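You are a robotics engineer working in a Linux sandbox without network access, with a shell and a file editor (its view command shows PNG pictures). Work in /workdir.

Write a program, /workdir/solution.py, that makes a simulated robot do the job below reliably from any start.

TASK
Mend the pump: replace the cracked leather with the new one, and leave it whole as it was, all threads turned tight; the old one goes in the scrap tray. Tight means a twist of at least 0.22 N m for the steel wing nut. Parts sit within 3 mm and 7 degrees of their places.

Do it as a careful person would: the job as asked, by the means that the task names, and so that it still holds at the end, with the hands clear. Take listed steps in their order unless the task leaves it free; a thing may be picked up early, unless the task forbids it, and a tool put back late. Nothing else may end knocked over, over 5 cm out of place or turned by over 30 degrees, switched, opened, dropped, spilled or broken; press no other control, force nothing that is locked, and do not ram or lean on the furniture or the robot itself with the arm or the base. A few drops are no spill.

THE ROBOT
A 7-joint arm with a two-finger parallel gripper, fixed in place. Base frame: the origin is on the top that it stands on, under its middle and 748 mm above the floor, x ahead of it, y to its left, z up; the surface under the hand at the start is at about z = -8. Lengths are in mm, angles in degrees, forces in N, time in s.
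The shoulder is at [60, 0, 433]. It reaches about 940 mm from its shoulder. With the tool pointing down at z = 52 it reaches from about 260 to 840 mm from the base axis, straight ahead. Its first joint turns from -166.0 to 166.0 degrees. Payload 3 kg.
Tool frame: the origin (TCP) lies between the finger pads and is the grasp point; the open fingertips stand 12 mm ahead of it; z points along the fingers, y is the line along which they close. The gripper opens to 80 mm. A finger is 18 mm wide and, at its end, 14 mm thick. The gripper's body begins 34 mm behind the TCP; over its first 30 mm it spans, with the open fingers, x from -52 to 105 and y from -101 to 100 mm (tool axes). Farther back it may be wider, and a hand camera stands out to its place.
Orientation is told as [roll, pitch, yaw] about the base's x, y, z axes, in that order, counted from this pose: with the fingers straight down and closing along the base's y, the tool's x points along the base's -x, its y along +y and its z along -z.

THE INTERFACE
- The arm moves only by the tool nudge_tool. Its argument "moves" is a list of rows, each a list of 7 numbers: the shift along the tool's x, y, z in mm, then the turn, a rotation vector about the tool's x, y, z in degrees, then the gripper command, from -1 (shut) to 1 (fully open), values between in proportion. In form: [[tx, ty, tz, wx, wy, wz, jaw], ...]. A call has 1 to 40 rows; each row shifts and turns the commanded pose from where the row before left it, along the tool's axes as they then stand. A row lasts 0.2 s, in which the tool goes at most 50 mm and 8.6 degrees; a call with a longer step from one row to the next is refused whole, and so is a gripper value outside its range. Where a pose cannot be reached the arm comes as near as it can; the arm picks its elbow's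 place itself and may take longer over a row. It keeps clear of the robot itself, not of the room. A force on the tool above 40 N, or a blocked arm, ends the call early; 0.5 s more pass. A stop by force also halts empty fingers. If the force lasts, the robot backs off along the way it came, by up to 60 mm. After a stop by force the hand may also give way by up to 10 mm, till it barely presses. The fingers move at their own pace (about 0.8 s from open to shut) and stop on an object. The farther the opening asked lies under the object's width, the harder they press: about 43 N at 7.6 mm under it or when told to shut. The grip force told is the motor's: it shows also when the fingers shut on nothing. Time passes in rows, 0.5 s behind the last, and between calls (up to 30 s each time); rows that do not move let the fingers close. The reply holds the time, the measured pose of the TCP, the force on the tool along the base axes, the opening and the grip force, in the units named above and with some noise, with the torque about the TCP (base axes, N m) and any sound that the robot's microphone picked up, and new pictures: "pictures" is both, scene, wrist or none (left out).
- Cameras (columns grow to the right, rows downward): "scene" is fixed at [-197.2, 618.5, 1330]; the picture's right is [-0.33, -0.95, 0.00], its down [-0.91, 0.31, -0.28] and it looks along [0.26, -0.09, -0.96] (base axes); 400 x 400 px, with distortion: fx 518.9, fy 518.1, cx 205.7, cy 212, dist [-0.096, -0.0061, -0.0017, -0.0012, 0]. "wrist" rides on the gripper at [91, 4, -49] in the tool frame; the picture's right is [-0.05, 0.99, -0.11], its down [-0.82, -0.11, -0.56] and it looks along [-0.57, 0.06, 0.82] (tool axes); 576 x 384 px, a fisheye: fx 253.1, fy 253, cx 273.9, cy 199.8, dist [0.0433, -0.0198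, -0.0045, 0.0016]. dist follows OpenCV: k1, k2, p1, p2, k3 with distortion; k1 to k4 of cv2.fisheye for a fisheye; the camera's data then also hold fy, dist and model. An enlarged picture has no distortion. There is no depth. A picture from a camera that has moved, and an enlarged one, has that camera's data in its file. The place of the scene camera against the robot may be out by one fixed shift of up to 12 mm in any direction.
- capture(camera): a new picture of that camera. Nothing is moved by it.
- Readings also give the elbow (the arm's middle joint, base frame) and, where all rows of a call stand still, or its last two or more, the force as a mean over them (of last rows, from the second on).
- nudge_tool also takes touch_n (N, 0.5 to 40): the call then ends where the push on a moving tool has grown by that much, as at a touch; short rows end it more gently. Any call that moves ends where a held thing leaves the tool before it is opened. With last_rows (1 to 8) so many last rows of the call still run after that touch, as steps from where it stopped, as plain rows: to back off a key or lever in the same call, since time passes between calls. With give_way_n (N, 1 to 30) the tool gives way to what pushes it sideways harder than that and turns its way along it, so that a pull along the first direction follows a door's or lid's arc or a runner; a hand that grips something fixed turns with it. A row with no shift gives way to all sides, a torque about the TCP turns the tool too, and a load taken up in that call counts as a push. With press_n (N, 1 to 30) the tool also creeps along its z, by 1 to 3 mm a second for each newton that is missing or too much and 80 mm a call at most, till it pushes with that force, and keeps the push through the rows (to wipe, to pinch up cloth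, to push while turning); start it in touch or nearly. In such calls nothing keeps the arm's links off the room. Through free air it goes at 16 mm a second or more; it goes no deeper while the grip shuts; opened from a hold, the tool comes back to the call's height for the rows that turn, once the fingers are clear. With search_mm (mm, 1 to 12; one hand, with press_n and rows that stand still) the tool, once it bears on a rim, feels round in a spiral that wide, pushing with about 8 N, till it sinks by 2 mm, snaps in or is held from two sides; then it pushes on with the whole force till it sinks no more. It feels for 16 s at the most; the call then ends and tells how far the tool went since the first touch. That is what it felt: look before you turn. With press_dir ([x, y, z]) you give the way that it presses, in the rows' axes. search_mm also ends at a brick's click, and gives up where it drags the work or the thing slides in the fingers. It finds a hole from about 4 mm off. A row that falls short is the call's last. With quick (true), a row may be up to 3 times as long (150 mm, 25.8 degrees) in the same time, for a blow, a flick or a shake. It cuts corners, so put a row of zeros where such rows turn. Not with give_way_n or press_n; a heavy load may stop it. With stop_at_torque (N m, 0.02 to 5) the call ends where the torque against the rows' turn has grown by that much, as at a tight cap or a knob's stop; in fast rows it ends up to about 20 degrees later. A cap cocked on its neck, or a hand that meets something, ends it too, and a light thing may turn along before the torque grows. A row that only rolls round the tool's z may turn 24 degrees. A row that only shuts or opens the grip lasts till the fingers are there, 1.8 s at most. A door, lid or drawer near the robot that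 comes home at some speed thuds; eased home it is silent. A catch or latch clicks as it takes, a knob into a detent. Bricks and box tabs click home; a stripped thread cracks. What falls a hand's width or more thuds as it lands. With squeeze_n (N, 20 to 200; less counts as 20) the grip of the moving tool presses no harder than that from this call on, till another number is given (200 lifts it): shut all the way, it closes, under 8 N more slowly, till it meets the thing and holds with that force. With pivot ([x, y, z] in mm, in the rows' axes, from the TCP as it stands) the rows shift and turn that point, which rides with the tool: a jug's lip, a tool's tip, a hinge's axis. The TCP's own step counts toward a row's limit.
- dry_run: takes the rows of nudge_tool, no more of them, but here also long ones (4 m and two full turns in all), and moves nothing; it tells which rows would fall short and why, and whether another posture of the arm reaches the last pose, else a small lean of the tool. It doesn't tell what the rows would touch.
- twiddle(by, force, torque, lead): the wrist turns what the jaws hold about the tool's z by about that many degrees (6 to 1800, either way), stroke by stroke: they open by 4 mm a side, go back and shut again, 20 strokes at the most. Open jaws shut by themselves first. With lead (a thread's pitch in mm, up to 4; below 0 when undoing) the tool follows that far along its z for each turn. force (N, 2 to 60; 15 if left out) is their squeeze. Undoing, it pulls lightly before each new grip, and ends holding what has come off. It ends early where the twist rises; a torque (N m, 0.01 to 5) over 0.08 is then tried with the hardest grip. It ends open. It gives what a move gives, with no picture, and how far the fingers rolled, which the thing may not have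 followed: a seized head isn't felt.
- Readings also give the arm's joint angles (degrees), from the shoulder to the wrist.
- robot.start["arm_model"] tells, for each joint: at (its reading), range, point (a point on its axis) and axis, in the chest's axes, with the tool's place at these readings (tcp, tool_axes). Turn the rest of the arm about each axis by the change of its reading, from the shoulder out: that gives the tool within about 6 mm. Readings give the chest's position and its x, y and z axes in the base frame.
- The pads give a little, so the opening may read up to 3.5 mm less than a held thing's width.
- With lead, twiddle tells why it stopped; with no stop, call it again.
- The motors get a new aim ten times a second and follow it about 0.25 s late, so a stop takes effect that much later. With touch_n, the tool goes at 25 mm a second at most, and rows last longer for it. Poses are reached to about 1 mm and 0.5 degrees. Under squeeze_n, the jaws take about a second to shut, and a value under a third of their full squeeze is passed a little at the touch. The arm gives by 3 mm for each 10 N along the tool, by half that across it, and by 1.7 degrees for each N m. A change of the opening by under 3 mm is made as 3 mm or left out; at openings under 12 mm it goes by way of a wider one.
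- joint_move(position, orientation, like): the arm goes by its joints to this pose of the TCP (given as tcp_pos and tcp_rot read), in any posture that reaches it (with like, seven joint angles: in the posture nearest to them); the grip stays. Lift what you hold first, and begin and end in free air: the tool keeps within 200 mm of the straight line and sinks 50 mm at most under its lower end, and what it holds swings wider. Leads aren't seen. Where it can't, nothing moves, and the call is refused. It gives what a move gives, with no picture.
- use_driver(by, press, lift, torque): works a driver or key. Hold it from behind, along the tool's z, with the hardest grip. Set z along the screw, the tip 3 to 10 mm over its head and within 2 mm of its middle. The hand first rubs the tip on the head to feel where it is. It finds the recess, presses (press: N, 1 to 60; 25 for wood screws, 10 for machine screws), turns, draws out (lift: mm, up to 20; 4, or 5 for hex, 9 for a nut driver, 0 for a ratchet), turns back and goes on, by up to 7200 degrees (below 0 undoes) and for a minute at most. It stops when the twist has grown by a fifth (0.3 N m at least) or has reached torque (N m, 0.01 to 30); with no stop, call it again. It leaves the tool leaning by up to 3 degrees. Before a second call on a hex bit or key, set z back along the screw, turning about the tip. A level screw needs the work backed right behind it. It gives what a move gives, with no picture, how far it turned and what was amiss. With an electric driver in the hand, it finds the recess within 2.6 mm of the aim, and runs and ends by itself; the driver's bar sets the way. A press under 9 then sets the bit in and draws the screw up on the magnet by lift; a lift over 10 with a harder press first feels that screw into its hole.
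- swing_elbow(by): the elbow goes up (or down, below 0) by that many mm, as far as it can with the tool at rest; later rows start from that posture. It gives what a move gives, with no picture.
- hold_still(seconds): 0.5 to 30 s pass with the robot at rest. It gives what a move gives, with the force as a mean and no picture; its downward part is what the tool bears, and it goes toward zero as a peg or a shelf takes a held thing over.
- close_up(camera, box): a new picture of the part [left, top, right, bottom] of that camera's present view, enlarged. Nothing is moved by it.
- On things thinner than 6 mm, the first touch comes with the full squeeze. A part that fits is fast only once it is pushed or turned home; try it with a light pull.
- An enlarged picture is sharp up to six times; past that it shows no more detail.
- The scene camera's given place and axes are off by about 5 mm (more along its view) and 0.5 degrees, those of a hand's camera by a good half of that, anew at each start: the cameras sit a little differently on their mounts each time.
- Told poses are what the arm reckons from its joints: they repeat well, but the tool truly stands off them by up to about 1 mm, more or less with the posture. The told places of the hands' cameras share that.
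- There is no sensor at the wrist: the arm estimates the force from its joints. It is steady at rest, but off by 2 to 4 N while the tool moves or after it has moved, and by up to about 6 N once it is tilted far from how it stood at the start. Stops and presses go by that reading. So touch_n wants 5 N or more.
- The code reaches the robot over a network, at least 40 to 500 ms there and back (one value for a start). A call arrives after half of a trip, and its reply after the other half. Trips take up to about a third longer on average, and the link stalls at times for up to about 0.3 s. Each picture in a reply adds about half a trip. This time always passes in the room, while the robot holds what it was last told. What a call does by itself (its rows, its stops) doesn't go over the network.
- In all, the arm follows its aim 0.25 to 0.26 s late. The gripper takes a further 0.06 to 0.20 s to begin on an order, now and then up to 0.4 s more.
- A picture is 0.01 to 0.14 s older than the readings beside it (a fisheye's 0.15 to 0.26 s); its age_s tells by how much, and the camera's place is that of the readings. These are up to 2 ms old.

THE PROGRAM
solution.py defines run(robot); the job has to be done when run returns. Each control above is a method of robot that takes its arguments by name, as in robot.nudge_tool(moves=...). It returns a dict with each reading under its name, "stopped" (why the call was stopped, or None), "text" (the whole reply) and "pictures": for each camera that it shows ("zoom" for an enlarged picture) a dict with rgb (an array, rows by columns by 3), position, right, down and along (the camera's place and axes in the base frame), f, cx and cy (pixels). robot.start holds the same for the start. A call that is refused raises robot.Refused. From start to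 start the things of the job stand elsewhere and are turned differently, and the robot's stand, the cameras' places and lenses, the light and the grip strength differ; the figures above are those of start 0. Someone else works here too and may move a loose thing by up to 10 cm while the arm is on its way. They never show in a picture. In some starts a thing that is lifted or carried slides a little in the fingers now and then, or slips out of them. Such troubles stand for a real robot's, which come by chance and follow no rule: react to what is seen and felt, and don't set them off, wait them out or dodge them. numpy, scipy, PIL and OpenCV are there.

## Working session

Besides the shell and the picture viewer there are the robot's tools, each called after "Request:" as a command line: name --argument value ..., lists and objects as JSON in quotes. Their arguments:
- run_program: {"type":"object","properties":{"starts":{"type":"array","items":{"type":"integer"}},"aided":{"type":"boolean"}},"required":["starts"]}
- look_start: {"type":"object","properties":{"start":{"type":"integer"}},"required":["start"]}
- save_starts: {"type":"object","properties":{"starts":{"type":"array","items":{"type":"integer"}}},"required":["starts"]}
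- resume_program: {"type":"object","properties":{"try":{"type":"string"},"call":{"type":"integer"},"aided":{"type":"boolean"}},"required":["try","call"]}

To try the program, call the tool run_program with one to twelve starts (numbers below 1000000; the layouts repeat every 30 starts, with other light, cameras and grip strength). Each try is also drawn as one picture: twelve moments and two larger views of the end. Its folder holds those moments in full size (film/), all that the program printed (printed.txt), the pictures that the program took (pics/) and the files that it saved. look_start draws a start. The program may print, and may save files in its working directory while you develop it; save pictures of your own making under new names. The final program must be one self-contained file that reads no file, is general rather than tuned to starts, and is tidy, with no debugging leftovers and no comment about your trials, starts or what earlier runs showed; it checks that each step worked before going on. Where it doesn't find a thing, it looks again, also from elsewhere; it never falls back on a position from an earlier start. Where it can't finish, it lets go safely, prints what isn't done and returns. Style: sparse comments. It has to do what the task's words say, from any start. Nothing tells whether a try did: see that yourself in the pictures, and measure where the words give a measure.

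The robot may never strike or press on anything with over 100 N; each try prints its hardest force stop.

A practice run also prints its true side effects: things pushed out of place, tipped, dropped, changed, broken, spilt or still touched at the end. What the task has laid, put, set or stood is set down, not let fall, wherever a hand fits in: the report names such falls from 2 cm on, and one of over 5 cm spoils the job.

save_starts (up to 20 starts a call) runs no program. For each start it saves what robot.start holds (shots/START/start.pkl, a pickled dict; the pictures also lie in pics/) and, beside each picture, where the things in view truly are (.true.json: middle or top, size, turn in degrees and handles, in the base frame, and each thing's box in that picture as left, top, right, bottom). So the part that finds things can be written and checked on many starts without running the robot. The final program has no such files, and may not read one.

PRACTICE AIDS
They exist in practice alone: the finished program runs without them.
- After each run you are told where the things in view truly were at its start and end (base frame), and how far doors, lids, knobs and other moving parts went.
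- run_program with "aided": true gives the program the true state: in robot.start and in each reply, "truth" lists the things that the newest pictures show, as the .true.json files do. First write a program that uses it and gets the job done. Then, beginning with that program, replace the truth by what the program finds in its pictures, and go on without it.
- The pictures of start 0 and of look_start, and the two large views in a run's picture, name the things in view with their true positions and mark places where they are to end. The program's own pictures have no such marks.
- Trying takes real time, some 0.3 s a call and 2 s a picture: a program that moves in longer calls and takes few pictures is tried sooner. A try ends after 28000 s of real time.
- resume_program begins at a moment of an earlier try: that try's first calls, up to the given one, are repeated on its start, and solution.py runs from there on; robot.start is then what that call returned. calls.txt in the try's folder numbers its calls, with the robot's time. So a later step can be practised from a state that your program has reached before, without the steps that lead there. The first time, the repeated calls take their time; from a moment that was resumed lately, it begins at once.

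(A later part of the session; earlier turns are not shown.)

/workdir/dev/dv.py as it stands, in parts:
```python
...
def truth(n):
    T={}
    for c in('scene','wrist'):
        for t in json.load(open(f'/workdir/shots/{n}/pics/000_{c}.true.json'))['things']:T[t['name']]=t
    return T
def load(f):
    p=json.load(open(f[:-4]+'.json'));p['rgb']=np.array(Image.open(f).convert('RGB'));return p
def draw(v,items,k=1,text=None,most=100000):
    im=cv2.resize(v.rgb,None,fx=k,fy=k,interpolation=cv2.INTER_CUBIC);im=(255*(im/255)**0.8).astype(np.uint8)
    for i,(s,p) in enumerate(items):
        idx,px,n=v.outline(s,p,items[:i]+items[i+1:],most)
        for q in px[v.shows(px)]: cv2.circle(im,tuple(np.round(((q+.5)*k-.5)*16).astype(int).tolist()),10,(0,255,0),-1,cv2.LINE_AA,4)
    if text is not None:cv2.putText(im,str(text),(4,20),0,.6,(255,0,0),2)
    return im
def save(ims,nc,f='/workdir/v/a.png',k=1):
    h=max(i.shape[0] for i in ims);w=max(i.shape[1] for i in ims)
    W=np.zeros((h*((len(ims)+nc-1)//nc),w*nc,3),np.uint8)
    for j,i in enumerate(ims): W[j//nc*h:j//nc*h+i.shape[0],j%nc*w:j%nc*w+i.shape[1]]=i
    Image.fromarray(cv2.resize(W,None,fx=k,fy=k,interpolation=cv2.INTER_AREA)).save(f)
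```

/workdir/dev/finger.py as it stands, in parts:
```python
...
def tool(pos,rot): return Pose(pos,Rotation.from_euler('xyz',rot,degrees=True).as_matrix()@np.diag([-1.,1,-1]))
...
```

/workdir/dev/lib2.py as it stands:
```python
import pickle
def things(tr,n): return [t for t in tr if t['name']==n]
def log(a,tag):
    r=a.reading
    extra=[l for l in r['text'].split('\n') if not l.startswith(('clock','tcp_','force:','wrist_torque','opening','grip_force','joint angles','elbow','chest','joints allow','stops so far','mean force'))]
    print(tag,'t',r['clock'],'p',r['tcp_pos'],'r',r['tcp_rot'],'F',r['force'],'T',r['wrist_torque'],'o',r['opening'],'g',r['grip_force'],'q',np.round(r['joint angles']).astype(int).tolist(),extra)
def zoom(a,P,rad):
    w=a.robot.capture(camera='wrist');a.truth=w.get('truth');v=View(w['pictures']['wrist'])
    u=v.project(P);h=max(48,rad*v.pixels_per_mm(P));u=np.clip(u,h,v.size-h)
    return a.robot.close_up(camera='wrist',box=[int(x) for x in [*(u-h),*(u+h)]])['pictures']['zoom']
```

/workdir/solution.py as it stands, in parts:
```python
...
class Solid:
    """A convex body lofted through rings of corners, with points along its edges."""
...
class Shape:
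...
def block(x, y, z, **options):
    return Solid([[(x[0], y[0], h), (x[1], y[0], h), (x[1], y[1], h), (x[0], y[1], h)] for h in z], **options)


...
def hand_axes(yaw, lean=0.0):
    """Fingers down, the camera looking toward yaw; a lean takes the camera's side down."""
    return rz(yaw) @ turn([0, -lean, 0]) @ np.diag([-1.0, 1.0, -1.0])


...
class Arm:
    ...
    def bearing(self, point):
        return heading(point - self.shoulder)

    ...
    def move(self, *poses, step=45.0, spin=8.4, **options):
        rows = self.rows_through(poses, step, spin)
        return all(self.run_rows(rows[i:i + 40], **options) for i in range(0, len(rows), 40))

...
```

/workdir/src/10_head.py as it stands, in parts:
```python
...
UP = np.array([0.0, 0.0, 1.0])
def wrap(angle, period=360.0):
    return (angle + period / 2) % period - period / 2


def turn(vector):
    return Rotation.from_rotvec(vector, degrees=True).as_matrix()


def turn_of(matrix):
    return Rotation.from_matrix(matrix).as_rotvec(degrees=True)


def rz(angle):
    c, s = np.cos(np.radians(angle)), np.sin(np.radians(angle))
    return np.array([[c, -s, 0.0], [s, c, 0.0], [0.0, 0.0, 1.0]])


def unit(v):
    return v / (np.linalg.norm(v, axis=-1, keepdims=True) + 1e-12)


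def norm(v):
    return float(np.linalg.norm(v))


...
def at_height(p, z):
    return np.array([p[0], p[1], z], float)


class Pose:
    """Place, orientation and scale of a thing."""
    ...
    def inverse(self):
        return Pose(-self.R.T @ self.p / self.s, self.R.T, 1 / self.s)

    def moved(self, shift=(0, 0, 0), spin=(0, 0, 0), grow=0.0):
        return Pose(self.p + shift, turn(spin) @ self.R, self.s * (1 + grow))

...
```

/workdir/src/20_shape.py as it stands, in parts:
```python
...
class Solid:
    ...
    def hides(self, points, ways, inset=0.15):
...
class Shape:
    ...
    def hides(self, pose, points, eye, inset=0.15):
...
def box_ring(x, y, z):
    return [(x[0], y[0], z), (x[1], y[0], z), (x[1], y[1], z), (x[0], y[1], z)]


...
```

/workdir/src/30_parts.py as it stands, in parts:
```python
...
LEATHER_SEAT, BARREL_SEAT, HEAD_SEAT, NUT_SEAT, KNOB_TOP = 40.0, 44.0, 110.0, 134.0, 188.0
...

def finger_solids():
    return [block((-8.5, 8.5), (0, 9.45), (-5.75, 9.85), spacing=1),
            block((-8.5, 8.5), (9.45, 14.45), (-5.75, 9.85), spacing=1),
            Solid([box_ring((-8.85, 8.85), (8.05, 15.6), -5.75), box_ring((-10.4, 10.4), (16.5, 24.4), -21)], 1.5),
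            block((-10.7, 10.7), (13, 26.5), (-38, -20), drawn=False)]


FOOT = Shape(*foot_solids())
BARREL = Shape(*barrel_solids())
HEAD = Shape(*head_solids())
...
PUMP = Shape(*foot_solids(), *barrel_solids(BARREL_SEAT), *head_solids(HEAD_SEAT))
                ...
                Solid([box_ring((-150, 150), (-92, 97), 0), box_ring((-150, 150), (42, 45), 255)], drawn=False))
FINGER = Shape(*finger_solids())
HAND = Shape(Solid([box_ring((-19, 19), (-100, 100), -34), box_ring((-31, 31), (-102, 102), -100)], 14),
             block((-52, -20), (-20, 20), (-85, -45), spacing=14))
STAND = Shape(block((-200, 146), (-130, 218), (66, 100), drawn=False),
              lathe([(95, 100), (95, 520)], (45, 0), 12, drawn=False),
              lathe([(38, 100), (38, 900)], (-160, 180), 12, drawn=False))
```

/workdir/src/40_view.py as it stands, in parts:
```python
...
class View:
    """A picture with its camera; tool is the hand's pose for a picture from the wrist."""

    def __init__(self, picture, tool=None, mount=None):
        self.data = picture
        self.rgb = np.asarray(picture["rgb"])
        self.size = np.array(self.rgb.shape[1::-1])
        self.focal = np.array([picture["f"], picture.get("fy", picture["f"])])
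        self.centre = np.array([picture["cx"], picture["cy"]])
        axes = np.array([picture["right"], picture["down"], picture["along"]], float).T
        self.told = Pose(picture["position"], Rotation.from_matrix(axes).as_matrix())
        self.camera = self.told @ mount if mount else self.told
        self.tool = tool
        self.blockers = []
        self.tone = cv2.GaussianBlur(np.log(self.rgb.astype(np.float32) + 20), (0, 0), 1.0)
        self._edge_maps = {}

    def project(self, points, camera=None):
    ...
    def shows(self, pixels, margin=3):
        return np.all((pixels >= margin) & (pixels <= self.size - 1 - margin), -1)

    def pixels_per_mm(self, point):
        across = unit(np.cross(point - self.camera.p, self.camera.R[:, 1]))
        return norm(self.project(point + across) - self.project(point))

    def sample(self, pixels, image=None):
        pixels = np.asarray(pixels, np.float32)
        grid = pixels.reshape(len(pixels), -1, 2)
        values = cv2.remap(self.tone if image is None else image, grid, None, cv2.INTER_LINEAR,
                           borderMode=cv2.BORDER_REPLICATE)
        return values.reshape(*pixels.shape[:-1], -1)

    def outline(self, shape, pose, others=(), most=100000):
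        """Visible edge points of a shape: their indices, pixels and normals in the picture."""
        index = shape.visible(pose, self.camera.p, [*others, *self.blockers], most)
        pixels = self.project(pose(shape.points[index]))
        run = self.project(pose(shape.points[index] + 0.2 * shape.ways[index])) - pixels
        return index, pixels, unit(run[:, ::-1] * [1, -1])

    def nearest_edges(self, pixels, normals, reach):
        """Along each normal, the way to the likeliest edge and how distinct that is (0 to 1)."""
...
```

View /workdir/v/a.png

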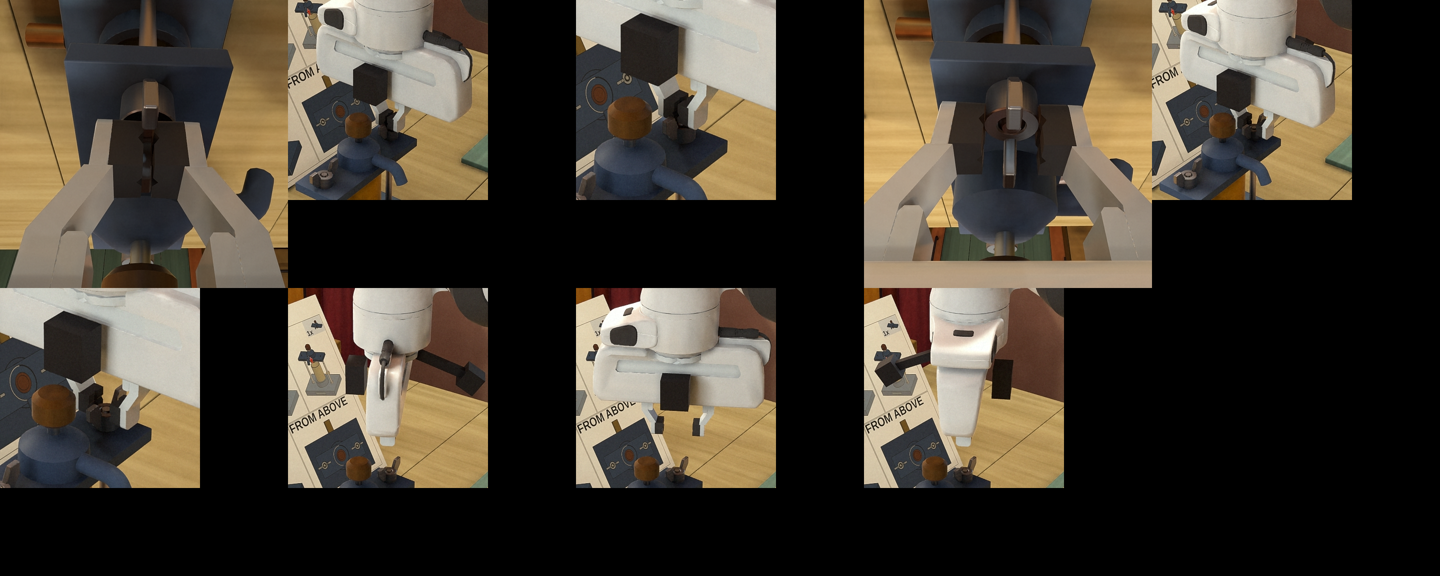

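```bash
cd /workdir && python3 - <<'E'
s=open('/workdir/src/40_view.py').read()
s=s.rstrip('\n')+'''

    def edge_maps(self, slack):
        """For eight directions, how near each pixel lies to such an edge; slack is in pixels."""
        level = int(np.clip(np.round(3 * np.log2(slack)), 0, 12))
        if level not in self._edge_maps:
            slack = 2 ** (level / 3)
            zoom = min(1.0, 2.2 / slack)
            tone = cv2.resize(self.tone, None, fx=zoom, fy=zoom, interpolation=cv2.INTER_AREA)
            gx, gy = (cv2.Sobel(tone, -1, *order, scale=1 / 8) for order in ((1, 0), (0, 1)))
            along, across = np.sum(gx * gx - gy * gy, 2), 2 * np.sum(gx * gy, 2)
            power, angle = np.hypot(along, across), np.arctan2(across, along) / 2
            grid = np.dstack(np.meshgrid(np.arange(tone.shape[1]), np.arange(tone.shape[0])))
            normal = np.dstack([np.cos(angle), np.sin(angle)])
            crest = np.all([power >= self.sample(grid + side * normal, power)[..., 0] for side in (-1, 1)], 0)
            clear = crest * power / (power + (0.015 + 2.5 * np.sqrt(np.percentile(power, 35))) ** 2)
            maps = []
            for way in np.arange(8) * np.pi / 8:
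                edges = (clear * np.cos(angle - way) ** 16).astype(np.float32)
                near = np.minimum(cv2.GaussianBlur(edges, (0, 0), slack * zoom) * 2.5 * slack * zoom, 1)
                maps.append(np.pad(near - cv2.GaussianBlur(near, (0, 0), 4 * slack * zoom), 1))
            self._edge_maps[level] = np.array(maps), zoom
        return self._edge_maps[level]

    def plan(self, points, others=()):
        """The tones seen at a grid of points, and which of them are in sight."""
        pixels = self.project(points)
        seen = self.shows(pixels) & (unit(points - self.camera.p) @ self.camera.R[:, 2] > 0.4)
        for shape, place in [*others, *self.blockers]:
            seen[seen] = ~shape.hides(place, points[seen], self.camera.p, -3)
        return self.sample(pixels), seen


'''
open('/workdir/src/40_view.py','w').write(s)
E
cat > src/50_fit.py <<'E'
# ---------------------------------------------------------------- finding shapes in pictures

def grid_of(reach, step, rise=0.0, rise_step=None):
    """Shifts that fill a disc, or a drum if they also rise."""
    def ticks(extent, gap):
        return gap * np.arange(-int(extent / gap), int(extent / gap) + 1)

    shifts = np.array(list(itertools.product(ticks(reach, step), ticks(reach, step), ticks(rise, rise_step or step))))
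    return shifts[np.hypot(shifts[:, 0], shifts[:, 1]) <= reach + step / 2].astype(float)


def search(view, shape, poses, shifts, slack, others=()):
    """Each pose at the shift where its edges best meet the picture's, as (score, pose), the best first."""
    maps, zoom = view.edge_maps(slack * view.pixels_per_mm(poses[0](shape.middle)))
    found = []
    for pose in poses:
        index, _, normals = view.outline(shape, pose, others, most=220)
        ways = np.round(np.arctan2(normals[:, 1], normals[:, 0]) * 8 / np.pi).astype(int) % 8
        pixels = (view.project(pose(shape.points[index]) + shifts[:, None]) + 0.5) * zoom + 1
        columns, rows = pixels.clip(0, np.array(maps.shape[:0:-1]) - 1).astype(int).transpose(2, 0, 1)
        scores = maps[ways, rows, columns].sum(1) / (len(index) + 15)
        found.append((scores.max(), pose.moved(shifts[scores.argmax()])))
    return sorted(found, key=lambda hit: -hit[0])


class Guess:
    """A pose under refinement. spread: how far shift, turn and scale may be off, in the axes of frame."""

    def __init__(self, shape, pose, spread, frame=None):
        self.shape, self.first, self.spread = shape, pose, np.array(spread, float) + 1e-5
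        self.frame = frame or Pose(pose.p)
        self.change = np.zeros(7)
        self.support = 0.0

    @property
    def pose(self):
        change = Pose(self.change[:3], turn(self.change[3:6]), 1 + self.change[6])
        return self.frame @ change @ self.frame.inverse() @ self.first

    def match(self, view, reach, others):
        """Edge points, the gradient of their pixels across the edge, their misfit in mm and its weight."""
        pose = self.pose
        index, pixels, normals = view.outline(self.shape, pose, others, most=900)
        shown = view.shows(pixels, 5)
        if shown.sum() < 6:
            return None
        points, pixels, normals = pose(self.shape.points[index[shown]]), pixels[shown], normals[shown]
        gradient = np.stack([np.sum(normals * (view.project(points + step) - pixels), 1) * 10
                             for step in 0.1 * np.eye(3)], 1)
        scale = np.linalg.norm(gradient, axis=1) + 1e-9
        reach = np.clip(reach * np.median(scale), 1, 25)
        misfit, clear = view.nearest_edges(pixels, normals, reach)
        noise = np.hypot(0.7, 0.17 * scale)
        weight = clear / (1 + (misfit / (0.7 * reach)) ** 2) / (3 * noise)
        return points, gradient, misfit, weight, clear / (1 + (misfit / (1.8 * noise)) ** 4)


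def motion_rows(points, gradient, frame):
    lever = points - frame.p
    return np.hstack([gradient @ frame.R, np.radians(np.cross(lever, gradient)) @ frame.R,
                      np.sum(lever * gradient, 1, keepdims=True)])


def fit(guesses, views, reaches, others=(), mount=None):
    """Pulls the guesses' edges onto the pictures', and with them the guess of the camera's mount if given."""
    unknowns = [*guesses, mount] if mount else guesses
    stiffness = np.concatenate([guess.spread for guess in unknowns]) ** -2
    for reach in reaches:
        normal = np.diag(stiffness)
        pull = -stiffness * np.concatenate([guess.change for guess in unknowns])
        for i, guess in enumerate(guesses):
            around = [*others, *[(other.shape, other.pose) for other in guesses if other is not guess]]
            agreement = [np.zeros(8)]
            for view in views:
                matched = guess.match(view, reach, around) if guess.shape is not FINGER or guess.frame is view.tool else None
                if matched:
                    points, gradient, misfit, weight, agrees = matched
                    rows = np.zeros((len(points), len(pull)))
                    rows[:, 7 * i:7 * i + 7] = motion_rows(points, gradient, guess.frame)
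                    if mount:
                        rows[:, -7:] = -motion_rows(points, gradient, view.camera)
                    rows *= weight[:, None]
                    normal += rows.T @ rows
                    pull += rows.T @ (weight * misfit)
                    agreement.append(agrees)
            guess.support = float(np.concatenate(agreement).mean())
        for guess, step in zip(unknowns, np.linalg.solve(normal, pull).reshape(-1, 7)):
            guess.change += step
        for view in views if mount else ():
            view.camera = view.told @ mount.pose


def table_grid(z, step=5.0):
    x, y = np.meshgrid(np.arange(-450, 950, step), np.arange(-950, 950, step))
    return np.dstack([x, y, np.full_like(x, z)])


def blobs(view, cue, z, size, count, others=()):
    """Places at that height where the cue, a function of the tones, stands out over a patch of that size."""
    points = table_grid(z)
    tones, seen = view.plan(points, others)
    seen = seen.astype(np.float32)
    values = (cue(tones) * seen).astype(np.float32)

    def mean(width):
        cover = cv2.GaussianBlur(seen, (0, 0), width / 5)
        return cv2.GaussianBlur(values, (0, 0), width / 5) / (cover + 1e-3), cover

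    (inner, cover), (outer, _) = mean(0.25 * size), mean(0.8 * size)
    contrast = (inner - outer) * cover
    peaks = (contrast == cv2.dilate(contrast, np.ones((11, 11)))) & (contrast > 0.01)
    peaks &= np.hypot(points[..., 0], points[..., 1]) < 900
    return points[peaks][np.argsort(-contrast[peaks])][:count]


def blueness(tones):
    return tones[..., 2] - tones[..., 0]


def greenness(tones):
    return tones[..., 1] - tones[..., 0] - (tones[..., 2] - tones[..., 1]).clip(0)


E
cat > dev/t1.py <<'E'
from dv import *
ims=[]
for n in range(30):
    T=truth(n);f=T['hand pump foot'];c=np.array([*T['brass pump barrel']['centre'][:2],f['foot_top_z'][0]])
    v=View(load(f'/workdir/shots/{n}/pics/000_scene.png'));t=time.time()
    B=blobs(v,blueness,50,150,6,[(STAND,Pose([0,0,0]))])
    res=[]
    for b in B:
        if not 330<norm(b)<720:continue
        hits=search(v,PUMP,[Pose(at_height(b,-5),rz(a),s) for a in range(0,180,6) for s in(.96,1.04)],grid_of(50,4),3.5)
        gs=[Guess(PUMP,p.moved(spin=(0,0,k)),[8,8,4,.3,.3,4,.03]) for _,p in hits[:2] for k in(0,180)]
        for g in gs:fit([g],[v],[5,4,3,3])
        g=max(gs,key=lambda g:g.support);res.append((g.support,hits[0][0],g))
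    res.sort(key=lambda r:-r[0]);g=res[0][2]
    print(n,[int(norm((b-c)[:2])) for b in B],[(round(r[0],2),round(float(r[1]),2)) for r in res],(g.pose.p-c).round(),round(wrap(g.pose.yaw-f['yaw']),1),round(g.pose.s-f['size'][0]/180,3),round(time.time()-t,1))
E
cd dev && OMP_NUM_THREADS=1 python3 t1.py
```

```text
0 [21, 213, 314, 260, 284, 562] [(0.37, 0.13), (0.22, 0.05), (0.17, 0.06), (0.11, 0.04)] [-3. -4.  3.] -0.5 0.004 1.9
1 [54, 207, 613, 91, 187, 321] [(0.2, 0.08), (0.17, 0.06), (0.17, 0.06), (0.16, 0.05), (0.15, 0.06)] [-16.  -3.   0.] -0.0 0.109 2.5
2 [28, 444, 404, 244, 333, 287] [(0.4, 0.2), (0.23, 0.08), (0.17, 0.07)] [-6. -1. -4.] 0.6 0.006 1.5
3 [20, 269, 299, 374, 219, 430] [(0.41, 0.19), (0.22, 0.07), (0.21, 0.07), (0.2, 0.09), (0.17, 0.07), (0.14, 0.06)] [-0.  6.  3.] -0.3 -0.008 2.9
4 [25, 205, 221, 388, 463, 283] [(0.35, 0.19), (0.22, 0.07), (0.22, 0.07), (0.18, 0.08)] [ 6. -9. -0.] 0.9 -0.005 1.9
5 [33, 212, 217, 369, 474, 284] [(0.4, 0.2), (0.22, 0.07), (0.2, 0.07), (0.18, 0.06), (0.18, 0.07), (0.17, 0.07)] [15. -8. -5.] -0.1 0.002 2.7
6 [12, 211, 245, 218, 353, 410] [(0.39, 0.19), (0.18, 0.07), (0.17, 0.07)] [ -4. -11.  -0.] -0.4 -0.002 1.4
7 [65, 1162, 45, 1285, 839, 260] [(0.34, 0.22), (0.22, 0.1), (0.21, 0.06), (0.21, 0.06)] [ 1. -2.  3.] 178.6 -0.02 2.1
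8 [33, 229, 348, 636, 440, 246] [(0.37, 0.22), (0.22, 0.07), (0.21, 0.07)] [ -3. -10.   1.] -0.6 -0.02 1.6
9 [98, 121, 384, 283, 425, 229] [(0.19, 0.07), (0.18, 0.06), (0.18, 0.05)] [-140.   80.    4.] 47.9 -0.037 1.6
10 [37, 248, 299, 296, 198, 356] [(0.37, 0.18), (0.23, 0.06), (0.22, 0.07), (0.19, 0.09)] [ 0. 12. -0.] -0.9 -0.01 1.9
11 [24, 223, 336, 431, 449, 252] [(0.35, 0.21), (0.24, 0.08), (0.22, 0.07), (0.16, 0.06)] [-2.  1.  1.] -1.3 -0.012 1.8
12 [71, 565, 174, 360, 476, 96] [(0.22, 0.06), (0.21, 0.07), (0.2, 0.05), (0.19, 0.05), (0.16, 0.06), (0.16, 0.07)] [ 357. -346.   -2.] 174.3 -0.026 2.8
13 [37, 554, 580, 256, 271, 433] [(0.33, 0.16), (0.18, 0.06)] [14.  6.  2.] 0.2 -0.008 1.0
14 [40, 191, 407, 672, 271, 603] [(0.29, 0.15), (0.24, 0.08), (0.21, 0.05), (0.19, 0.06), (0.11, 0.04)] [-12.  11.   1.] -179.7 -0.002 2.4
15 [79, 185, 424, 56, 540, 324] [(0.18, 0.06), (0.17, 0.06), (0.16, 0.06)] [-64. -51.   0.] 176.1 -0.041 1.5
16 [19, 192, 319, 374, 459, 583] [(0.33, 0.12), (0.23, 0.07), (0.21, 0.06), (0.19, 0.05), (0.19, 0.06)] [-8. -6.  3.] -0.6 -0.009 2.5
17 [87, 372, 115, 330, 566, 564] [(0.2, 0.07), (0.19, 0.05), (0.17, 0.06), (0.16, 0.06), (0.14, 0.07)] [ 418. -361.   -4.] -125.7 -0.004 2.8
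18 [923, 73, 43, 209, 656, 255] [(0.36, 0.17), (0.22, 0.12), (0.2, 0.07), (0.17, 0.06)] [10.  6. -1.] 0.2 -0.011 2.2
19 [40, 406, 401, 419, 394, 500] [(0.32, 0.14), (0.23, 0.06), (0.18, 0.06)] [7. 8. 3.] -0.6 -0.017 1.5
20 [18, 418, 232, 568, 307, 597] [(0.35, 0.18), (0.24, 0.07), (0.14, 0.06), (0.12, 0.04)] [  6. -14.  -3.] -0.7 -0.02 1.8
21 [43, 319, 262, 274, 233] [(0.45, 0.25), (0.22, 0.09), (0.21, 0.07), (0.18, 0.06)] [ 1. -9. -1.] -0.3 -0.011 1.7
22 [20, 255, 369, 219, 283, 317] [(0.38, 0.19), (0.2, 0.06), (0.19, 0.07)] [ 4. -5.  2.] 0.6 -0.006 1.4
23 [41, 266, 568, 269, 577, 241] [(0.42, 0.2), (0.17, 0.06), (0.16, 0.05)] [ 5. -1.  3.] -0.0 -0.02 1.6
24 [918, 88, 114, 685, 529, 1069] [(0.22, 0.04), (0.2, 0.06), (0.2, 0.05), (0.18, 0.05), (0.17, 0.05), (0.15, 0.07)] [    1. -1032.    -1.] -141.6 0.067 3.2
25 [35, 216, 273, 221, 304, 761] [(0.35, 0.14), (0.24, 0.06), (0.16, 0.05), (0.15, 0.06)] [-2. 13. -2.] -0.3 -0.005 2.0
26 [103, 364, 107, 547, 883, 729] [(0.25, 0.05), (0.2, 0.07), (0.17, 0.07)] [360.  21.   3.] -151.3 -0.04 1.7
27 [33, 242, 334, 272, 443, 411] [(0.4, 0.19), (0.29, 0.09), (0.2, 0.05)] [-2.  1. -2.] -0.4 -0.005 1.5
28 [961, 1179, 923, 73, 69, 692] [(0.21, 0.06), (0.19, 0.08), (0.18, 0.06), (0.15, 0.05)] [ -54. -923.   -0.] 38.8 -0.093 2.3
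29 [28, 230, 333, 368, 497, 385] [(0.35, 0.17), (0.21, 0.07), (0.21, 0.06), (0.17, 0.06), (0.16, 0.08)] [-7. 11.  1.] 179.4 -0.023 2.3
```

```bash
cd /workdir && cat > dev/t1.py <<'E'
from dv import *
ims=[];ST=[(STAND,Pose([0,0,0]))]
for n in range(30):
    T=truth(n);f=T['hand pump foot'];c=np.array([*T['brass pump barrel']['centre'][:2],f['foot_top_z'][0]])
    v=View(load(f'/workdir/shots/{n}/pics/000_scene.png'));t=time.time()
    B=[b for b in blobs(v,blueness,28,150,20,ST) if 330<norm(b)<680][:6]
    res=[search(v,PUMP,[Pose(at_height(b,-5),rz(a),s) for a in range(0,180,6) for s in(.96,1.04)],grid_of(68,4),3.5)[0] for b in B]
    res.sort(key=lambda r:-r[0]);p=res[0][1]
    print(n,[int(norm((b-c)[:2])) for b in B],[round(float(r[0]),2) for r in res],(p.p-c).round(),round(wrap(p.yaw-f['yaw'],180),1),round(time.time()-t,1),end=' | ')
    p=Pose(p.p,rz(f['yaw']),p.s)
    L=[h for x in(-130,0,130) for h in search(v,LEAFLET,[Pose(p([x,250,0]),rz(p.yaw+a)) for a in range(-45,46,3)],grid_of(110,5),4,[(PUMP,p)])[:1]]
    sc,l=max(L,key=lambda h:h[0]);tl=T.get('hand pump leaflet')
    print(round(float(sc),2),tl and ((l.p-tl['centre'])[:2].round(),round(wrap(l.yaw-tl['yaw']))),end=' | ')
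    tones,seen=v.plan(p(grid_of(300,10)),ST);table=np.median(tones[seen],0)
    odd=lambda t:np.linalg.norm((t-table)-0.6*(t-table).mean(-1,keepdims=True),axis=-1).clip(0,.6)
    oth=ST+[(PUMP,p),(LEAFLET,l)]
    B=blobs(v,odd,10,130,5,oth);tt=T.get('scrap')
    res=sorted([search(v,TRAY,[Pose(at_height(b,-5),rz(a),s) for a in range(0,180,8) for s in(.95,1.0,1.06)],grid_of(36,3),3.5,oth)[0] for b in B],key=lambda r:-r[0]);tr=res[0][1]
    print([int(norm((b-tt['top'])[:2])) for b in B],[round(float(r[0]),2) for r in res],(tr.p-tt['top'])[:2].round(),end=' | ')
    B=blobs(v,greenness,3,110,3,oth);print([int(norm((b-T['new leather']['centre'])[:2])) for b in B])
    ims.append(draw(v,[(PUMP,p),(LEAFLET,l),(TRAY,tr)],1,n,150))
save([ims[i] for i in(0,1,7,9,11,12,17,26)],4)
E
cd dev && OMP_NUM_THREADS=1 python3 t1.py
```

```text
0 [16, 270, 576, 481, 459, 491] [0.13, 0.08, 0.07, 0.06, 0.05, 0.05] [-3. -1.  3.] -1.0 3.9 | 0.24 (array([11., -5.]), 1) | [4, 400, 490, 317, 666] [0.23, 0.23, 0.12, 0.11, 0.11] [ -6. -10.] | [25, 497, 406]
1 [34, 228, 121] [0.16, 0.09, 0.07] [ 6. -3.  0.] 0.0 2.1 | 0.32 (array([33., -9.]), 2) | [537, 24, 465, 593, 482] [0.24, 0.21, 0.17, 0.13, 0.1] [-396. -343.] | [30, 507, 531]
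2 [24, 255, 367, 214, 236, 569] [0.19, 0.09, 0.08, 0.07, 0.07, 0.04] [-4. -2. -4.] 2.0 3.8 | 0.33 None | [26, 367, 236, 764, 481] [0.3, 0.2, 0.13, 0.1, 0.1] [-8. -2.] | [37, 447, 439]
3 [15, 277, 228, 444, 311] [0.19, 0.1, 0.07, 0.07, 0.07] [-1.  5.  3.] -3.0 3.1 | 0.14 (array([3., 4.]), 1) | [14, 485, 535, 487, 279] [0.33, 0.18, 0.13, 0.1, 0.09] [-1.  6.] | [33, 476, 445]
4 [28, 213] [0.19, 0.08] [ 5. -9.  0.] 3.0 1.3 | 0.21 (array([ -2., -16.]), 2) | [21, 542, 528, 406, 607] [0.27, 0.11, 0.11, 0.1, 0.09] [  8. -11.] | [49, 466, 650]
5 [32, 223, 222, 376, 489, 288] [0.19, 0.07, 0.07, 0.07, 0.07, 0.06] [16. -6. -5.] -1.0 3.6 | 0.24 (array([13., -9.]), -1) | [540, 39, 424, 479, 500] [0.21, 0.13, 0.12, 0.12, 0.11] [-485.   19.] | [34, 537, 665]
6 [5, 222, 213] [0.17, 0.08, 0.06] [ -7. -11.   0.] 1.0 1.8 | 0.27 None | [24, 372, 456, 562, 413] [0.3, 0.12, 0.11, 0.1, 0.1] [ -7. -10.] | [30, 283, 371]
7 [50, 70, 1162, 875, 207, 839] [0.21, 0.2, 0.08, 0.07, 0.06, 0.06] [-2. -2.  3.] -4.0 4.3 | 0.28 (array([ -3., -12.]), 1) | [5, 697, 627, 640, 517] [0.22, 0.15, 0.15, 0.14, 0.12] [2. 0.] | [1169, 832, 904]
8 [44, 239, 453] [0.21, 0.07, 0.05] [ -2. -12.   1.] 3.0 2.1 | 0.24 (array([-10., -20.]), 0) | [16, 473, 545, 401, 601] [0.28, 0.22, 0.11, 0.1, 0.1] [-3. -8.] | [21, 580, 628]
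9 [73, 153, 324, 539, 445, 595] [0.22, 0.07, 0.06, 0.06, 0.06, 0.05] [13.  1.  4.] 0.0 4.4 | 0.39 None | [431, 860, 43, 664, 888] [0.14, 0.11, 0.11, 0.1, 0.08] [15. 16.] | [55, 487, 454]
10 [32, 312, 361, 428] [0.18, 0.08, 0.07, 0.06] [-1. 12.  0.] 1.0 2.9 | 0.24 (array([7., 3.]), 1) | [576, 493, 49, 491, 285] [0.22, 0.16, 0.14, 0.13, 0.13] [-377. -302.] | [55, 699, 321]
11 [19, 350, 472, 727] [0.22, 0.09, 0.06, 0.04] [-1.  1.  1.] 2.0 2.8 | 0.34 None | [545, 655, 506, 525, 28] [0.27, 0.25, 0.12, 0.08, 0.08] [-540.   49.] | [605, 733, 48]
12 [50, 190, 504, 121, 221, 679] [0.17, 0.08, 0.06, 0.06, 0.05, 0.04] [ 7.  5. -2.] 0.0 4.3 | 0.23 (array([22., -8.]), 0) | [782, 886, 11, 587, 580] [0.23, 0.14, 0.09, 0.08, 0.06] [5. 6.] | [36, 971, 1061]
13 [34, 451, 244, 479, 802] [0.17, 0.07, 0.07, 0.06, 0.03] [14.  6.  2.] 1.0 3.5 | 0.33 None | [5, 502, 518, 693, 340] [0.25, 0.21, 0.1, 0.09, 0.09] [-374. -352.] | [544, 34, 448]
14 [33, 202, 694, 545, 441, 397] [0.14, 0.08, 0.06, 0.05, 0.05, 0.05] [-13.  11.   1.] 1.0 4.0 | 0.18 (array([-11.,  10.]), -2) | [34, 542, 501, 690, 362] [0.27, 0.21, 0.12, 0.12, 0.09] [-16.   5.] | [482, 747, 57]
15 [59, 192, 76, 506, 528] [0.2, 0.08, 0.07, 0.06, 0.06] [-7.  2.  0.] 2.0 3.5 | 0.29 (array([-5., -3.]), -1) | [539, 724, 329, 5, 446] [0.26, 0.22, 0.12, 0.11, 0.08] [-398. -342.] | [37, 462, 499]
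16 [12, 396, 603, 187] [0.14, 0.07, 0.07, 0.06] [-6. -8.  3.] 1.0 2.8 | 0.22 (array([ -7., -11.]), -1) | [17, 859, 538, 304, 704] [0.27, 0.21, 0.15, 0.13, 0.11] [-350. -412.] | [37, 719, 734]
17 [68, 144, 369, 611] [0.22, 0.07, 0.06, 0.06] [-2.  7. -4.] 0.0 3.2 | 0.19 (array([-55.,  31.]), 5) | [427, 13, 851, 533, 495] [0.26, 0.18, 0.11, 0.08, 0.08] [-4.  8.] | [40, 675, 499]
18 [60, 68, 700, 994, 375, 253] [0.22, 0.12, 0.08, 0.07, 0.06, 0.04] [11.  8.  0.] 3.0 4.8 | 0.35 None | [20, 1101, 497, 1254, 499] [0.25, 0.25, 0.14, 0.1, 0.08] [-341. -318.] | [849, 42, 846]
19 [40, 404, 228, 362, 762, 540] [0.14, 0.07, 0.07, 0.07, 0.06, 0.05] [8. 8. 3.] -2.0 4.2 | 0.33 None | [4, 578, 516, 415, 848] [0.24, 0.13, 0.12, 0.08, 0.08] [8. 5.] | [463, 553, 919]
20 [21, 243, 586, 305, 324, 355] [0.19, 0.08, 0.07, 0.07, 0.07, 0.05] [  8. -14.  -3.] -1.0 4.2 | 0.19 (array([ 13., -22.]), -3) | [36, 585, 548, 575, 578] [0.26, 0.23, 0.16, 0.11, 0.1] [  9. -14.] | [22, 738, 736]
21 [41, 333, 277] [0.22, 0.09, 0.07] [ 2. -9. -1.] 0.0 2.1 | 0.24 (array([  17., -322.]), 0) | [20, 480, 467, 492, 357] [0.35, 0.21, 0.18, 0.18, 0.09] [ 2. -7.] | [41, 267, 529]
22 [18, 270, 277] [0.19, 0.08, 0.08] [ 6. -5.  2.] -1.0 2.3 | 0.2 (array([ 5., -3.]), 1) | [517, 464, 411, 40, 360] [0.25, 0.18, 0.1, 0.09, 0.08] [ 2. -8.] | [29, 533, 441]
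23 [33, 603, 331, 263, 226, 819] [0.21, 0.09, 0.07, 0.07, 0.06, 0.03] [ 7. -3.  3.] 1.0 4.6 | 0.25 None | [529, 428, 35, 822, 257] [0.31, 0.23, 0.16, 0.1, 0.1] [ 4. -1.] | [377, 46, 444]
24 [64, 144, 735, 565, 364, 705] [0.19, 0.07, 0.07, 0.06, 0.05, 0.03] [-4.  5.  0.] 3.0 4.8 | 0.38 (array([-2., -1.]), -1) | [480, 439, 522, 47, 494] [0.22, 0.15, 0.14, 0.1, 0.1] [-327. -364.] | [986, 45, 1045]
25 [29, 287, 220, 776, 496, 821] [0.17, 0.07, 0.07, 0.06, 0.05, 0.05] [-3. 13. -2.] 1.0 4.4 | 0.31 None | [12, 591, 414, 758, 496] [0.19, 0.11, 0.1, 0.08, 0.07] [-5. 13.] | [635, 774, 751]
26 [79, 143, 488, 197, 243, 588] [0.2, 0.06, 0.06, 0.06, 0.06, 0.05] [ 1. 17.  3.] -1.0 4.8 | 0.34 (array([ 1., 21.]), 0) | [489, 19, 438, 835, 815] [0.29, 0.13, 0.12, 0.09, 0.07] [-1. 14.] | [55, 597, 666]
27 [26, 343, 416, 461, 433] [0.18, 0.1, 0.08, 0.07, 0.05] [-1. -2. -1.] 0.0 3.6 | 0.28 None | [468, 514, 39, 552, 644] [0.25, 0.24, 0.12, 0.11, 0.1] [-506.   86.] | [38, 352, 169]
28 [973, 60, 94, 731, 284, 470] [0.22, 0.09, 0.08, 0.06, 0.06, 0.05] [8. 3. 0.] 2.0 4.7 | 0.29 None | [474, 476, 41, 816, 545] [0.24, 0.15, 0.09, 0.08, 0.06] [-361. -288.] | [1002, 36, 1059]
29 [23, 339, 369, 395, 273, 498] [0.18, 0.09, 0.07, 0.07, 0.07, 0.06] [-9. 11.  1.] -2.0 4.2 | 0.18 None | [11, 504, 531, 455, 609] [0.26, 0.2, 0.19, 0.17, 0.12] [-8. 11.] | [549, 46, 794]
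```

View /workdir/v/a.png

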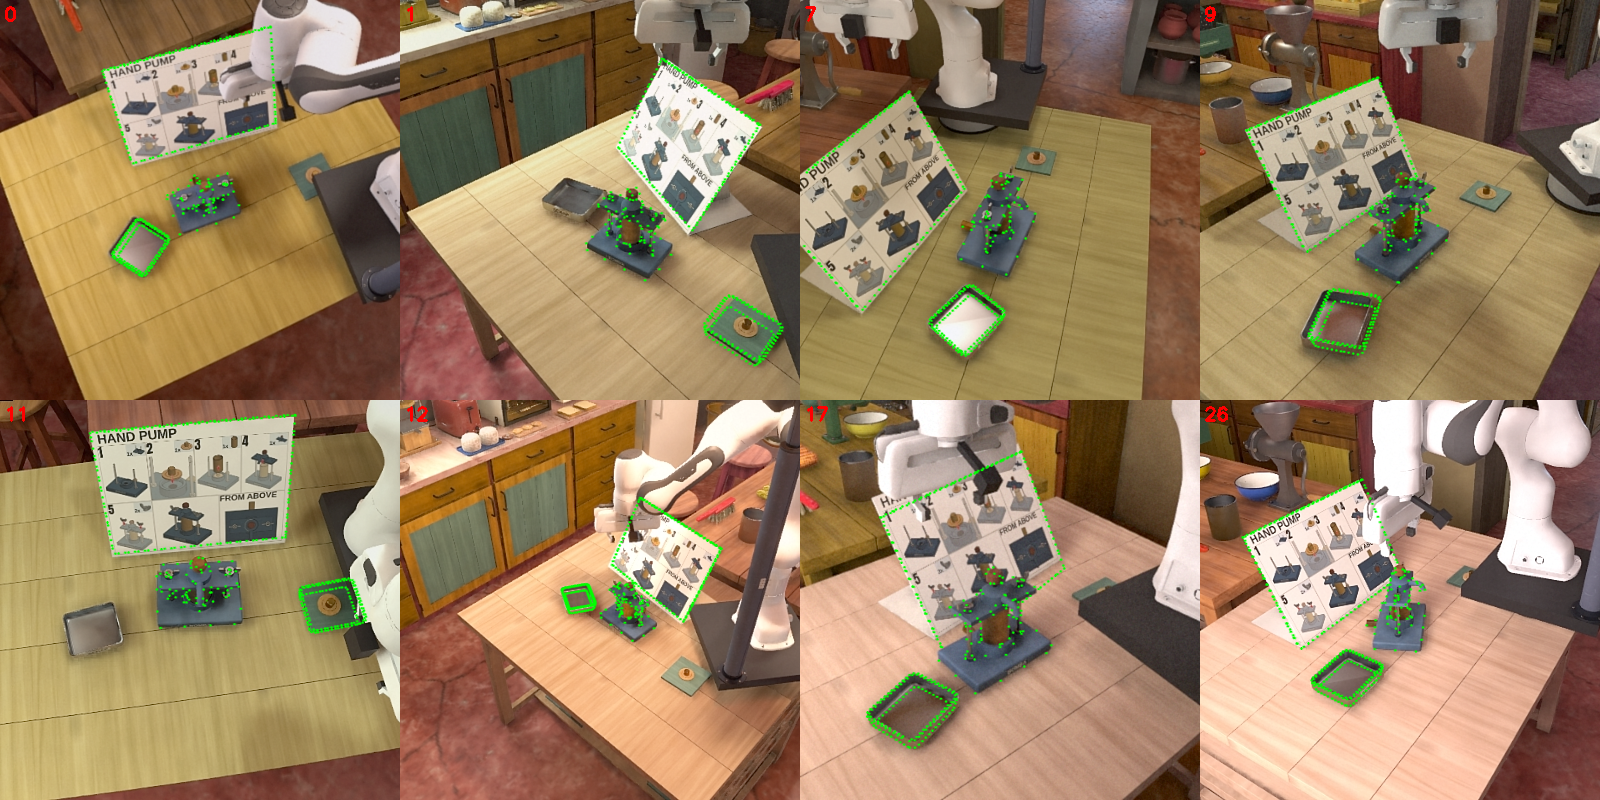

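```bash
cd /workdir && python3 - <<'E'
s=open('/workdir/src/50_fit.py').read()
a=s.index('def search(');b=s.index('class Guess')
s=s[:a]+'''def search(views, shape, poses, shifts, slack, others=()):
    """Each pose at the shift where its edges best meet the pictures', as (score, pose), the best first."""
    found = []
    for pose in poses:
        scores, count = np.zeros(len(shifts)), 15
        for view in views:
            maps, zoom = view.edge_maps(slack * view.pixels_per_mm(pose(shape.middle)))
            index, _, normals = view.outline(shape, pose, others, most=220)
            ways = np.round(np.arctan2(normals[:, 1], normals[:, 0]) * 8 / np.pi).astype(int) % 8
            pixels = (view.project(pose(shape.points[index]) + shifts[:, None]) + 0.5) * zoom + 1
            columns, rows = pixels.clip(0, np.array(maps.shape[:0:-1]) - 1).astype(int).transpose(2, 0, 1)
            scores += maps[ways, rows, columns].sum(1)
            count += len(index)
        found.append((scores.max() / count, pose.moved(shifts[scores.argmax()])))
    return sorted(found, key=lambda hit: -hit[0])


'''+s[b:]
s=s.replace('''    def __init__(self, shape, pose, spread, frame=None):
        self.shape, self.first, self.spread = shape, pose, np.array(spread, float) + 1e-5
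''','''    def __init__(self, shape, pose, views, spread, frame=None):
        self.shape, self.first, self.views, self.spread = shape, pose, views, np.array(spread, float) + 1e-5
''')
s=s.replace("def fit(guesses, views, reaches,","def fit(guesses, reaches,")
s=s.replace('''            for view in views:
                matched = guess.match(view, reach, around) if guess.shape is not FINGER or guess.frame is view.tool else None
''','''            for view in guess.views:
                matched = guess.match(view, reach, around)
''')
s=s.replace("for view in views if mount else ():","for view in mount.views if mount else ():")
s=s.replace('''def table_grid(''','''def locate(views, shape, poses, shifts, slack, spread, others=(), frame=None, tries=2):
    """Searches for a shape and refines the likeliest hits; gives the guess that the pictures support best."""
    guesses = [Guess(shape, pose, views, spread, frame)
               for _, pose in search(views, shape, poses, shifts, slack, others)[:tries]]
    for guess in guesses:
        fit([guess], np.maximum(slack * np.array([1.5, 1.5, 1, 1, 0.6, 0.4, 0.3]), 0.35), others)
    return max(guesses, key=lambda guess: guess.support)


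def table_grid(''')
open('/workdir/src/50_fit.py','w').write(s)
s=open('/workdir/src/40_view.py').read()
s=s.replace('''"""A picture with its camera; tool is the hand's pose for a picture from the wrist."""

    def __init__(self, picture, tool=None, mount=None):''','''"""A picture with its camera; mount is how the true camera sits against the told one."""

    def __init__(self, picture, mount=None):''').replace("        self.tool = tool\n","        self.tool = None\n")
open('/workdir/src/40_view.py','w').write(s)
s=open('/workdir/src/10_head.py').read()
s=s.rstrip('\n')+'\n\n\nORIGIN = Pose([0, 0, 0])\n\n\n'
open('/workdir/src/10_head.py','w').write(s)
E
cat > src/70_eyes.py <<'E'
# ---------------------------------------------------------------- the cameras

def fingers_at(tool, opening):
    return [(FINGER, tool @ Pose([0, side * opening / 2, 0], rz(90 - 90 * side))) for side in (1, -1)]


class Eyes:
    def __init__(self, robot, arm):
        self.robot, self.arm = robot, arm
        self.lenses = {name: View(picture) for name, picture in robot.start["pictures"].items()}
        self.bracket = arm.pose.inverse() @ self.lenses["wrist"].told
        self.mounts = {"wrist": ORIGIN, "scene": ORIGIN}

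    def take(self, name, camera, centre, radius):
        if centre is None:
            return View(self.robot.capture(camera=name)["pictures"][name], self.mounts[name])
        lens = self.lenses[name]
        lens.camera = camera @ self.mounts[name]
        half = np.clip(radius * lens.pixels_per_mm(centre), lens.size[0] / 12, lens.size[1] / 2)
        middle = np.clip(lens.project(centre), half, lens.size - half)
        box = np.r_[middle - half, middle + half].astype(int).tolist()
        return View(self.robot.close_up(camera=name, box=box)["pictures"]["zoom"], self.mounts[name])

    def scene(self, centre=None, radius=None):
        """The scene camera's whole picture, or an enlarged one of a ball round that centre."""
        return self.take("scene", self.lenses["scene"].told, centre, radius)

    def wrist(self, centre=None, radius=None):
        view = self.take("wrist", self.arm.pose @ self.bracket, centre, radius)
        view.tool = view.told @ self.bracket.inverse()
        view.blockers = [(HAND, view.tool), *fingers_at(view.tool, self.arm.opening)]
        return view

    def vantage(self, point, yaw, distance, slant=28.0, lean=0.0):
        """The tool's pose that has the point that far from the wrist camera, slant degrees off the fingers' way."""
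        R = hand_axes(yaw, lean)
        return Pose(point - R @ (self.bracket.p + turn([0, -slant, 0]) @ UP * distance), R)

    def find_mount(self):
        """Places the wrist camera by the fingers that it sees; gives them for later fits of the mount."""
        view = self.wrist(self.arm.pose([0, 0, -3]), self.arm.opening / 2 + 28)
        fingers = [Guess(shape, pose, [view], [0.05, 0.12, 0.05, 0, 0, 0, 0], view.tool)
                   for shape, pose in view.blockers[1:]]
        view.blockers = view.blockers[:1]
        both = Shape(*finger_solids(self.arm.opening / 2), *finger_solids(-self.arm.opening / 2))
        seen = search([view], both, [view.tool], grid_of(10, 0.8, 9), 0.7)[0][1]
        view.camera = view.camera.moved(view.tool.p - seen.p)
        mount = Guess(None, view.told.inverse() @ view.camera, [view], [2, 2, 2, 0.3, 0.3, 0.3, 0])
        fit(fingers, [1, 1, 0.7, 0.5, 0.4], mount=mount)
        self.mounts["wrist"] = mount.pose
        return fingers


E
python3 - <<'E'
s=open('/workdir/src/30_parts.py').read()
a=s.index('def finger_solids');b=s.index('FOOT = ')
s=s[:a]+'''def finger_shape(opening):
    solids = []
    for side in (-1, 1):
        y = side * (opening / 2 + np.array([(0, 9.45), (9.45, 14.45), (8.05, 15.6), (16.5, 24.4), (13, 26.5)]))
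        solids += [block((-8.5, 8.5), y[0], (-5.75, 9.85), spacing=1),
                   block((-8.5, 8.5), y[1], (-5.75, 9.85), spacing=1),
                   Solid([box_ring((-8.85, 8.85), y[2], -5.75), box_ring((-10.4, 10.4), y[3], -21)], 1.5),
                   block((-10.7, 10.7), y[4], (-38, -20), drawn=False)]
    return Shape(*solids)


'''+s[b:]
s=s.replace("FINGER = Shape(*finger_solids())\n","")
open('/workdir/src/30_parts.py','w').write(s)
s=open('/workdir/src/70_eyes.py').read()
a=s.index('def fingers_at');b=s.index('class Eyes')
s=s[:a]+s[b:]
s=s.replace("*fingers_at(view.tool, self.arm.opening)]","(finger_shape(self.arm.opening), view.tool)]")
a=s.index('        fingers = [Guess(shape')
s=s[:a]+'''        shape, _ = view.blockers.pop()
        seen = search([view], shape, [view.tool], grid_of(10, 0.8, 9), 0.7)[0][1]
        view.camera = view.camera.moved(view.tool.p - seen.p)
        mount = Guess(None, view.told.inverse() @ view.camera, [view], [2, 2, 2, 0.3, 0.3, 0.3, 0])
        fingers = Guess(shape, view.tool, [view], [0.1, 0.05, 0.1, 0.1, 0.1, 0.1, 0.002], view.tool)
        fit([fingers], [1, 1, 0.7, 0.5, 0.4], mount=mount)
        self.mounts["wrist"] = mount.pose
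        return fingers


'''
open('/workdir/src/70_eyes.py','w').write(s)
E
cat > dev/e12.py <<'E'
def run(robot):
    import time
    a=Arm(robot);e=Eyes(robot,a);tr=robot.start['truth'];ST=[(STAND,ORIGIN)]
    f=things(tr,'hand pump foot')[0];c=np.array([*things(tr,'brass pump barrel')[0]['centre'][:2],f['foot_top_z'][0]])
    v=e.lenses['scene']
    B=[b for b in blobs(v,blueness,28,150,20,ST) if 330<norm(b)<680][:6]
    p=max([search([v],PUMP,[Pose(at_height(b,-5),rz(y),s) for y in range(0,180,6) for s in(.96,1.04)],grid_of(68,4),3.5)[0] for b in B],key=lambda h:h[0])[1]
    az=a.bearing(p.p);zs=[];ws=[]
    a.jaw=0.0
    a.move(Pose(at_height(a.aim.p,max(a.aim.p[2],340)),a.aim.R))
    for k in(-90,0,90,180):
        t=e.vantage(p([0,0,90]),az+k,295)
        if k==-90:a.move(Pose(t.p,hand_axes(az)))
        a.move(t,t,t);log(a,'look');ws.append(e.wrist());zs.append(e.wrist(p([0,0,90]),140))
        if k==0:fg=e.find_mount();print('fingers',fg.support,e.mounts['wrist'].p,turn_of(e.mounts['wrist'].R))
    for w in ws+zs:w.camera=w.told@e.mounts['wrist']
    t0=time.time()
    g=locate(zs[:2],PUMP,[Pose(p.p,rz(p.yaw+y+k),s) for y in(-4,-2,0,2,4) for k in(0,180) for s in(.93,.965,1,1.035,1.07)],grid_of(30,2.5,5,5),2.2,[5,5,5,.1,.1,2,.03],tries=3)
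    print('coarse',g.support,g.pose.p-c,g.pose.yaw-f['yaw'],g.pose.s*180-f['size'][0],time.time()-t0)
    m=Guess(None,e.mounts['wrist'],zs+fg.views,[2,2,2,.3,.3,.3,0]);g=Guess(PUMP,g.pose,zs,[5,5,5,.1,.1,2,.03])
    fit([g,fg],[2,1.5,1,1,.7],mount=m)
    print('bundle',g.support,g.pose.p-c,g.pose.yaw-f['yaw'],g.pose.s*180-f['size'][0],m.pose.p,turn_of(m.pose.R),time.time()-t0)
    gs=[Guess(S,g.pose@Pose([0,0,z]),zs,[1,1,.3,.1,.1,r,.002]) for S,z,r in((FOOT,0,1),(HEAD,HEAD_SEAT,1),(BARREL,BARREL_SEAT,0))]
    fit(gs+[fg],[1,.7,.5,.5],mount=m)
    print('parts',[(round(q.support,2),gs[0].pose.inverse()(q.pose.p).round(2).tolist(),round(q.pose.s,4)) for q in gs],m.pose.p,turn_of(m.pose.R),fg.change)
    pickle.dump(dict(w=[(w.data,w.tool.p,w.tool.R) for w in ws+zs+fg.views],m=(m.pose.p,m.pose.R),pump=(gs[0].pose.p,gs[0].pose.R,gs[0].pose.s),o=a.opening,scene=e.scene().data),open('survey.pkl','wb'))
np.set_printoptions(precision=2,suppress=True,linewidth=160)
E
cat src/*.py dev/lib2.py dev/e12.py > solution.py && python3 -m py_compile solution.py
```

```text
(no output)
```

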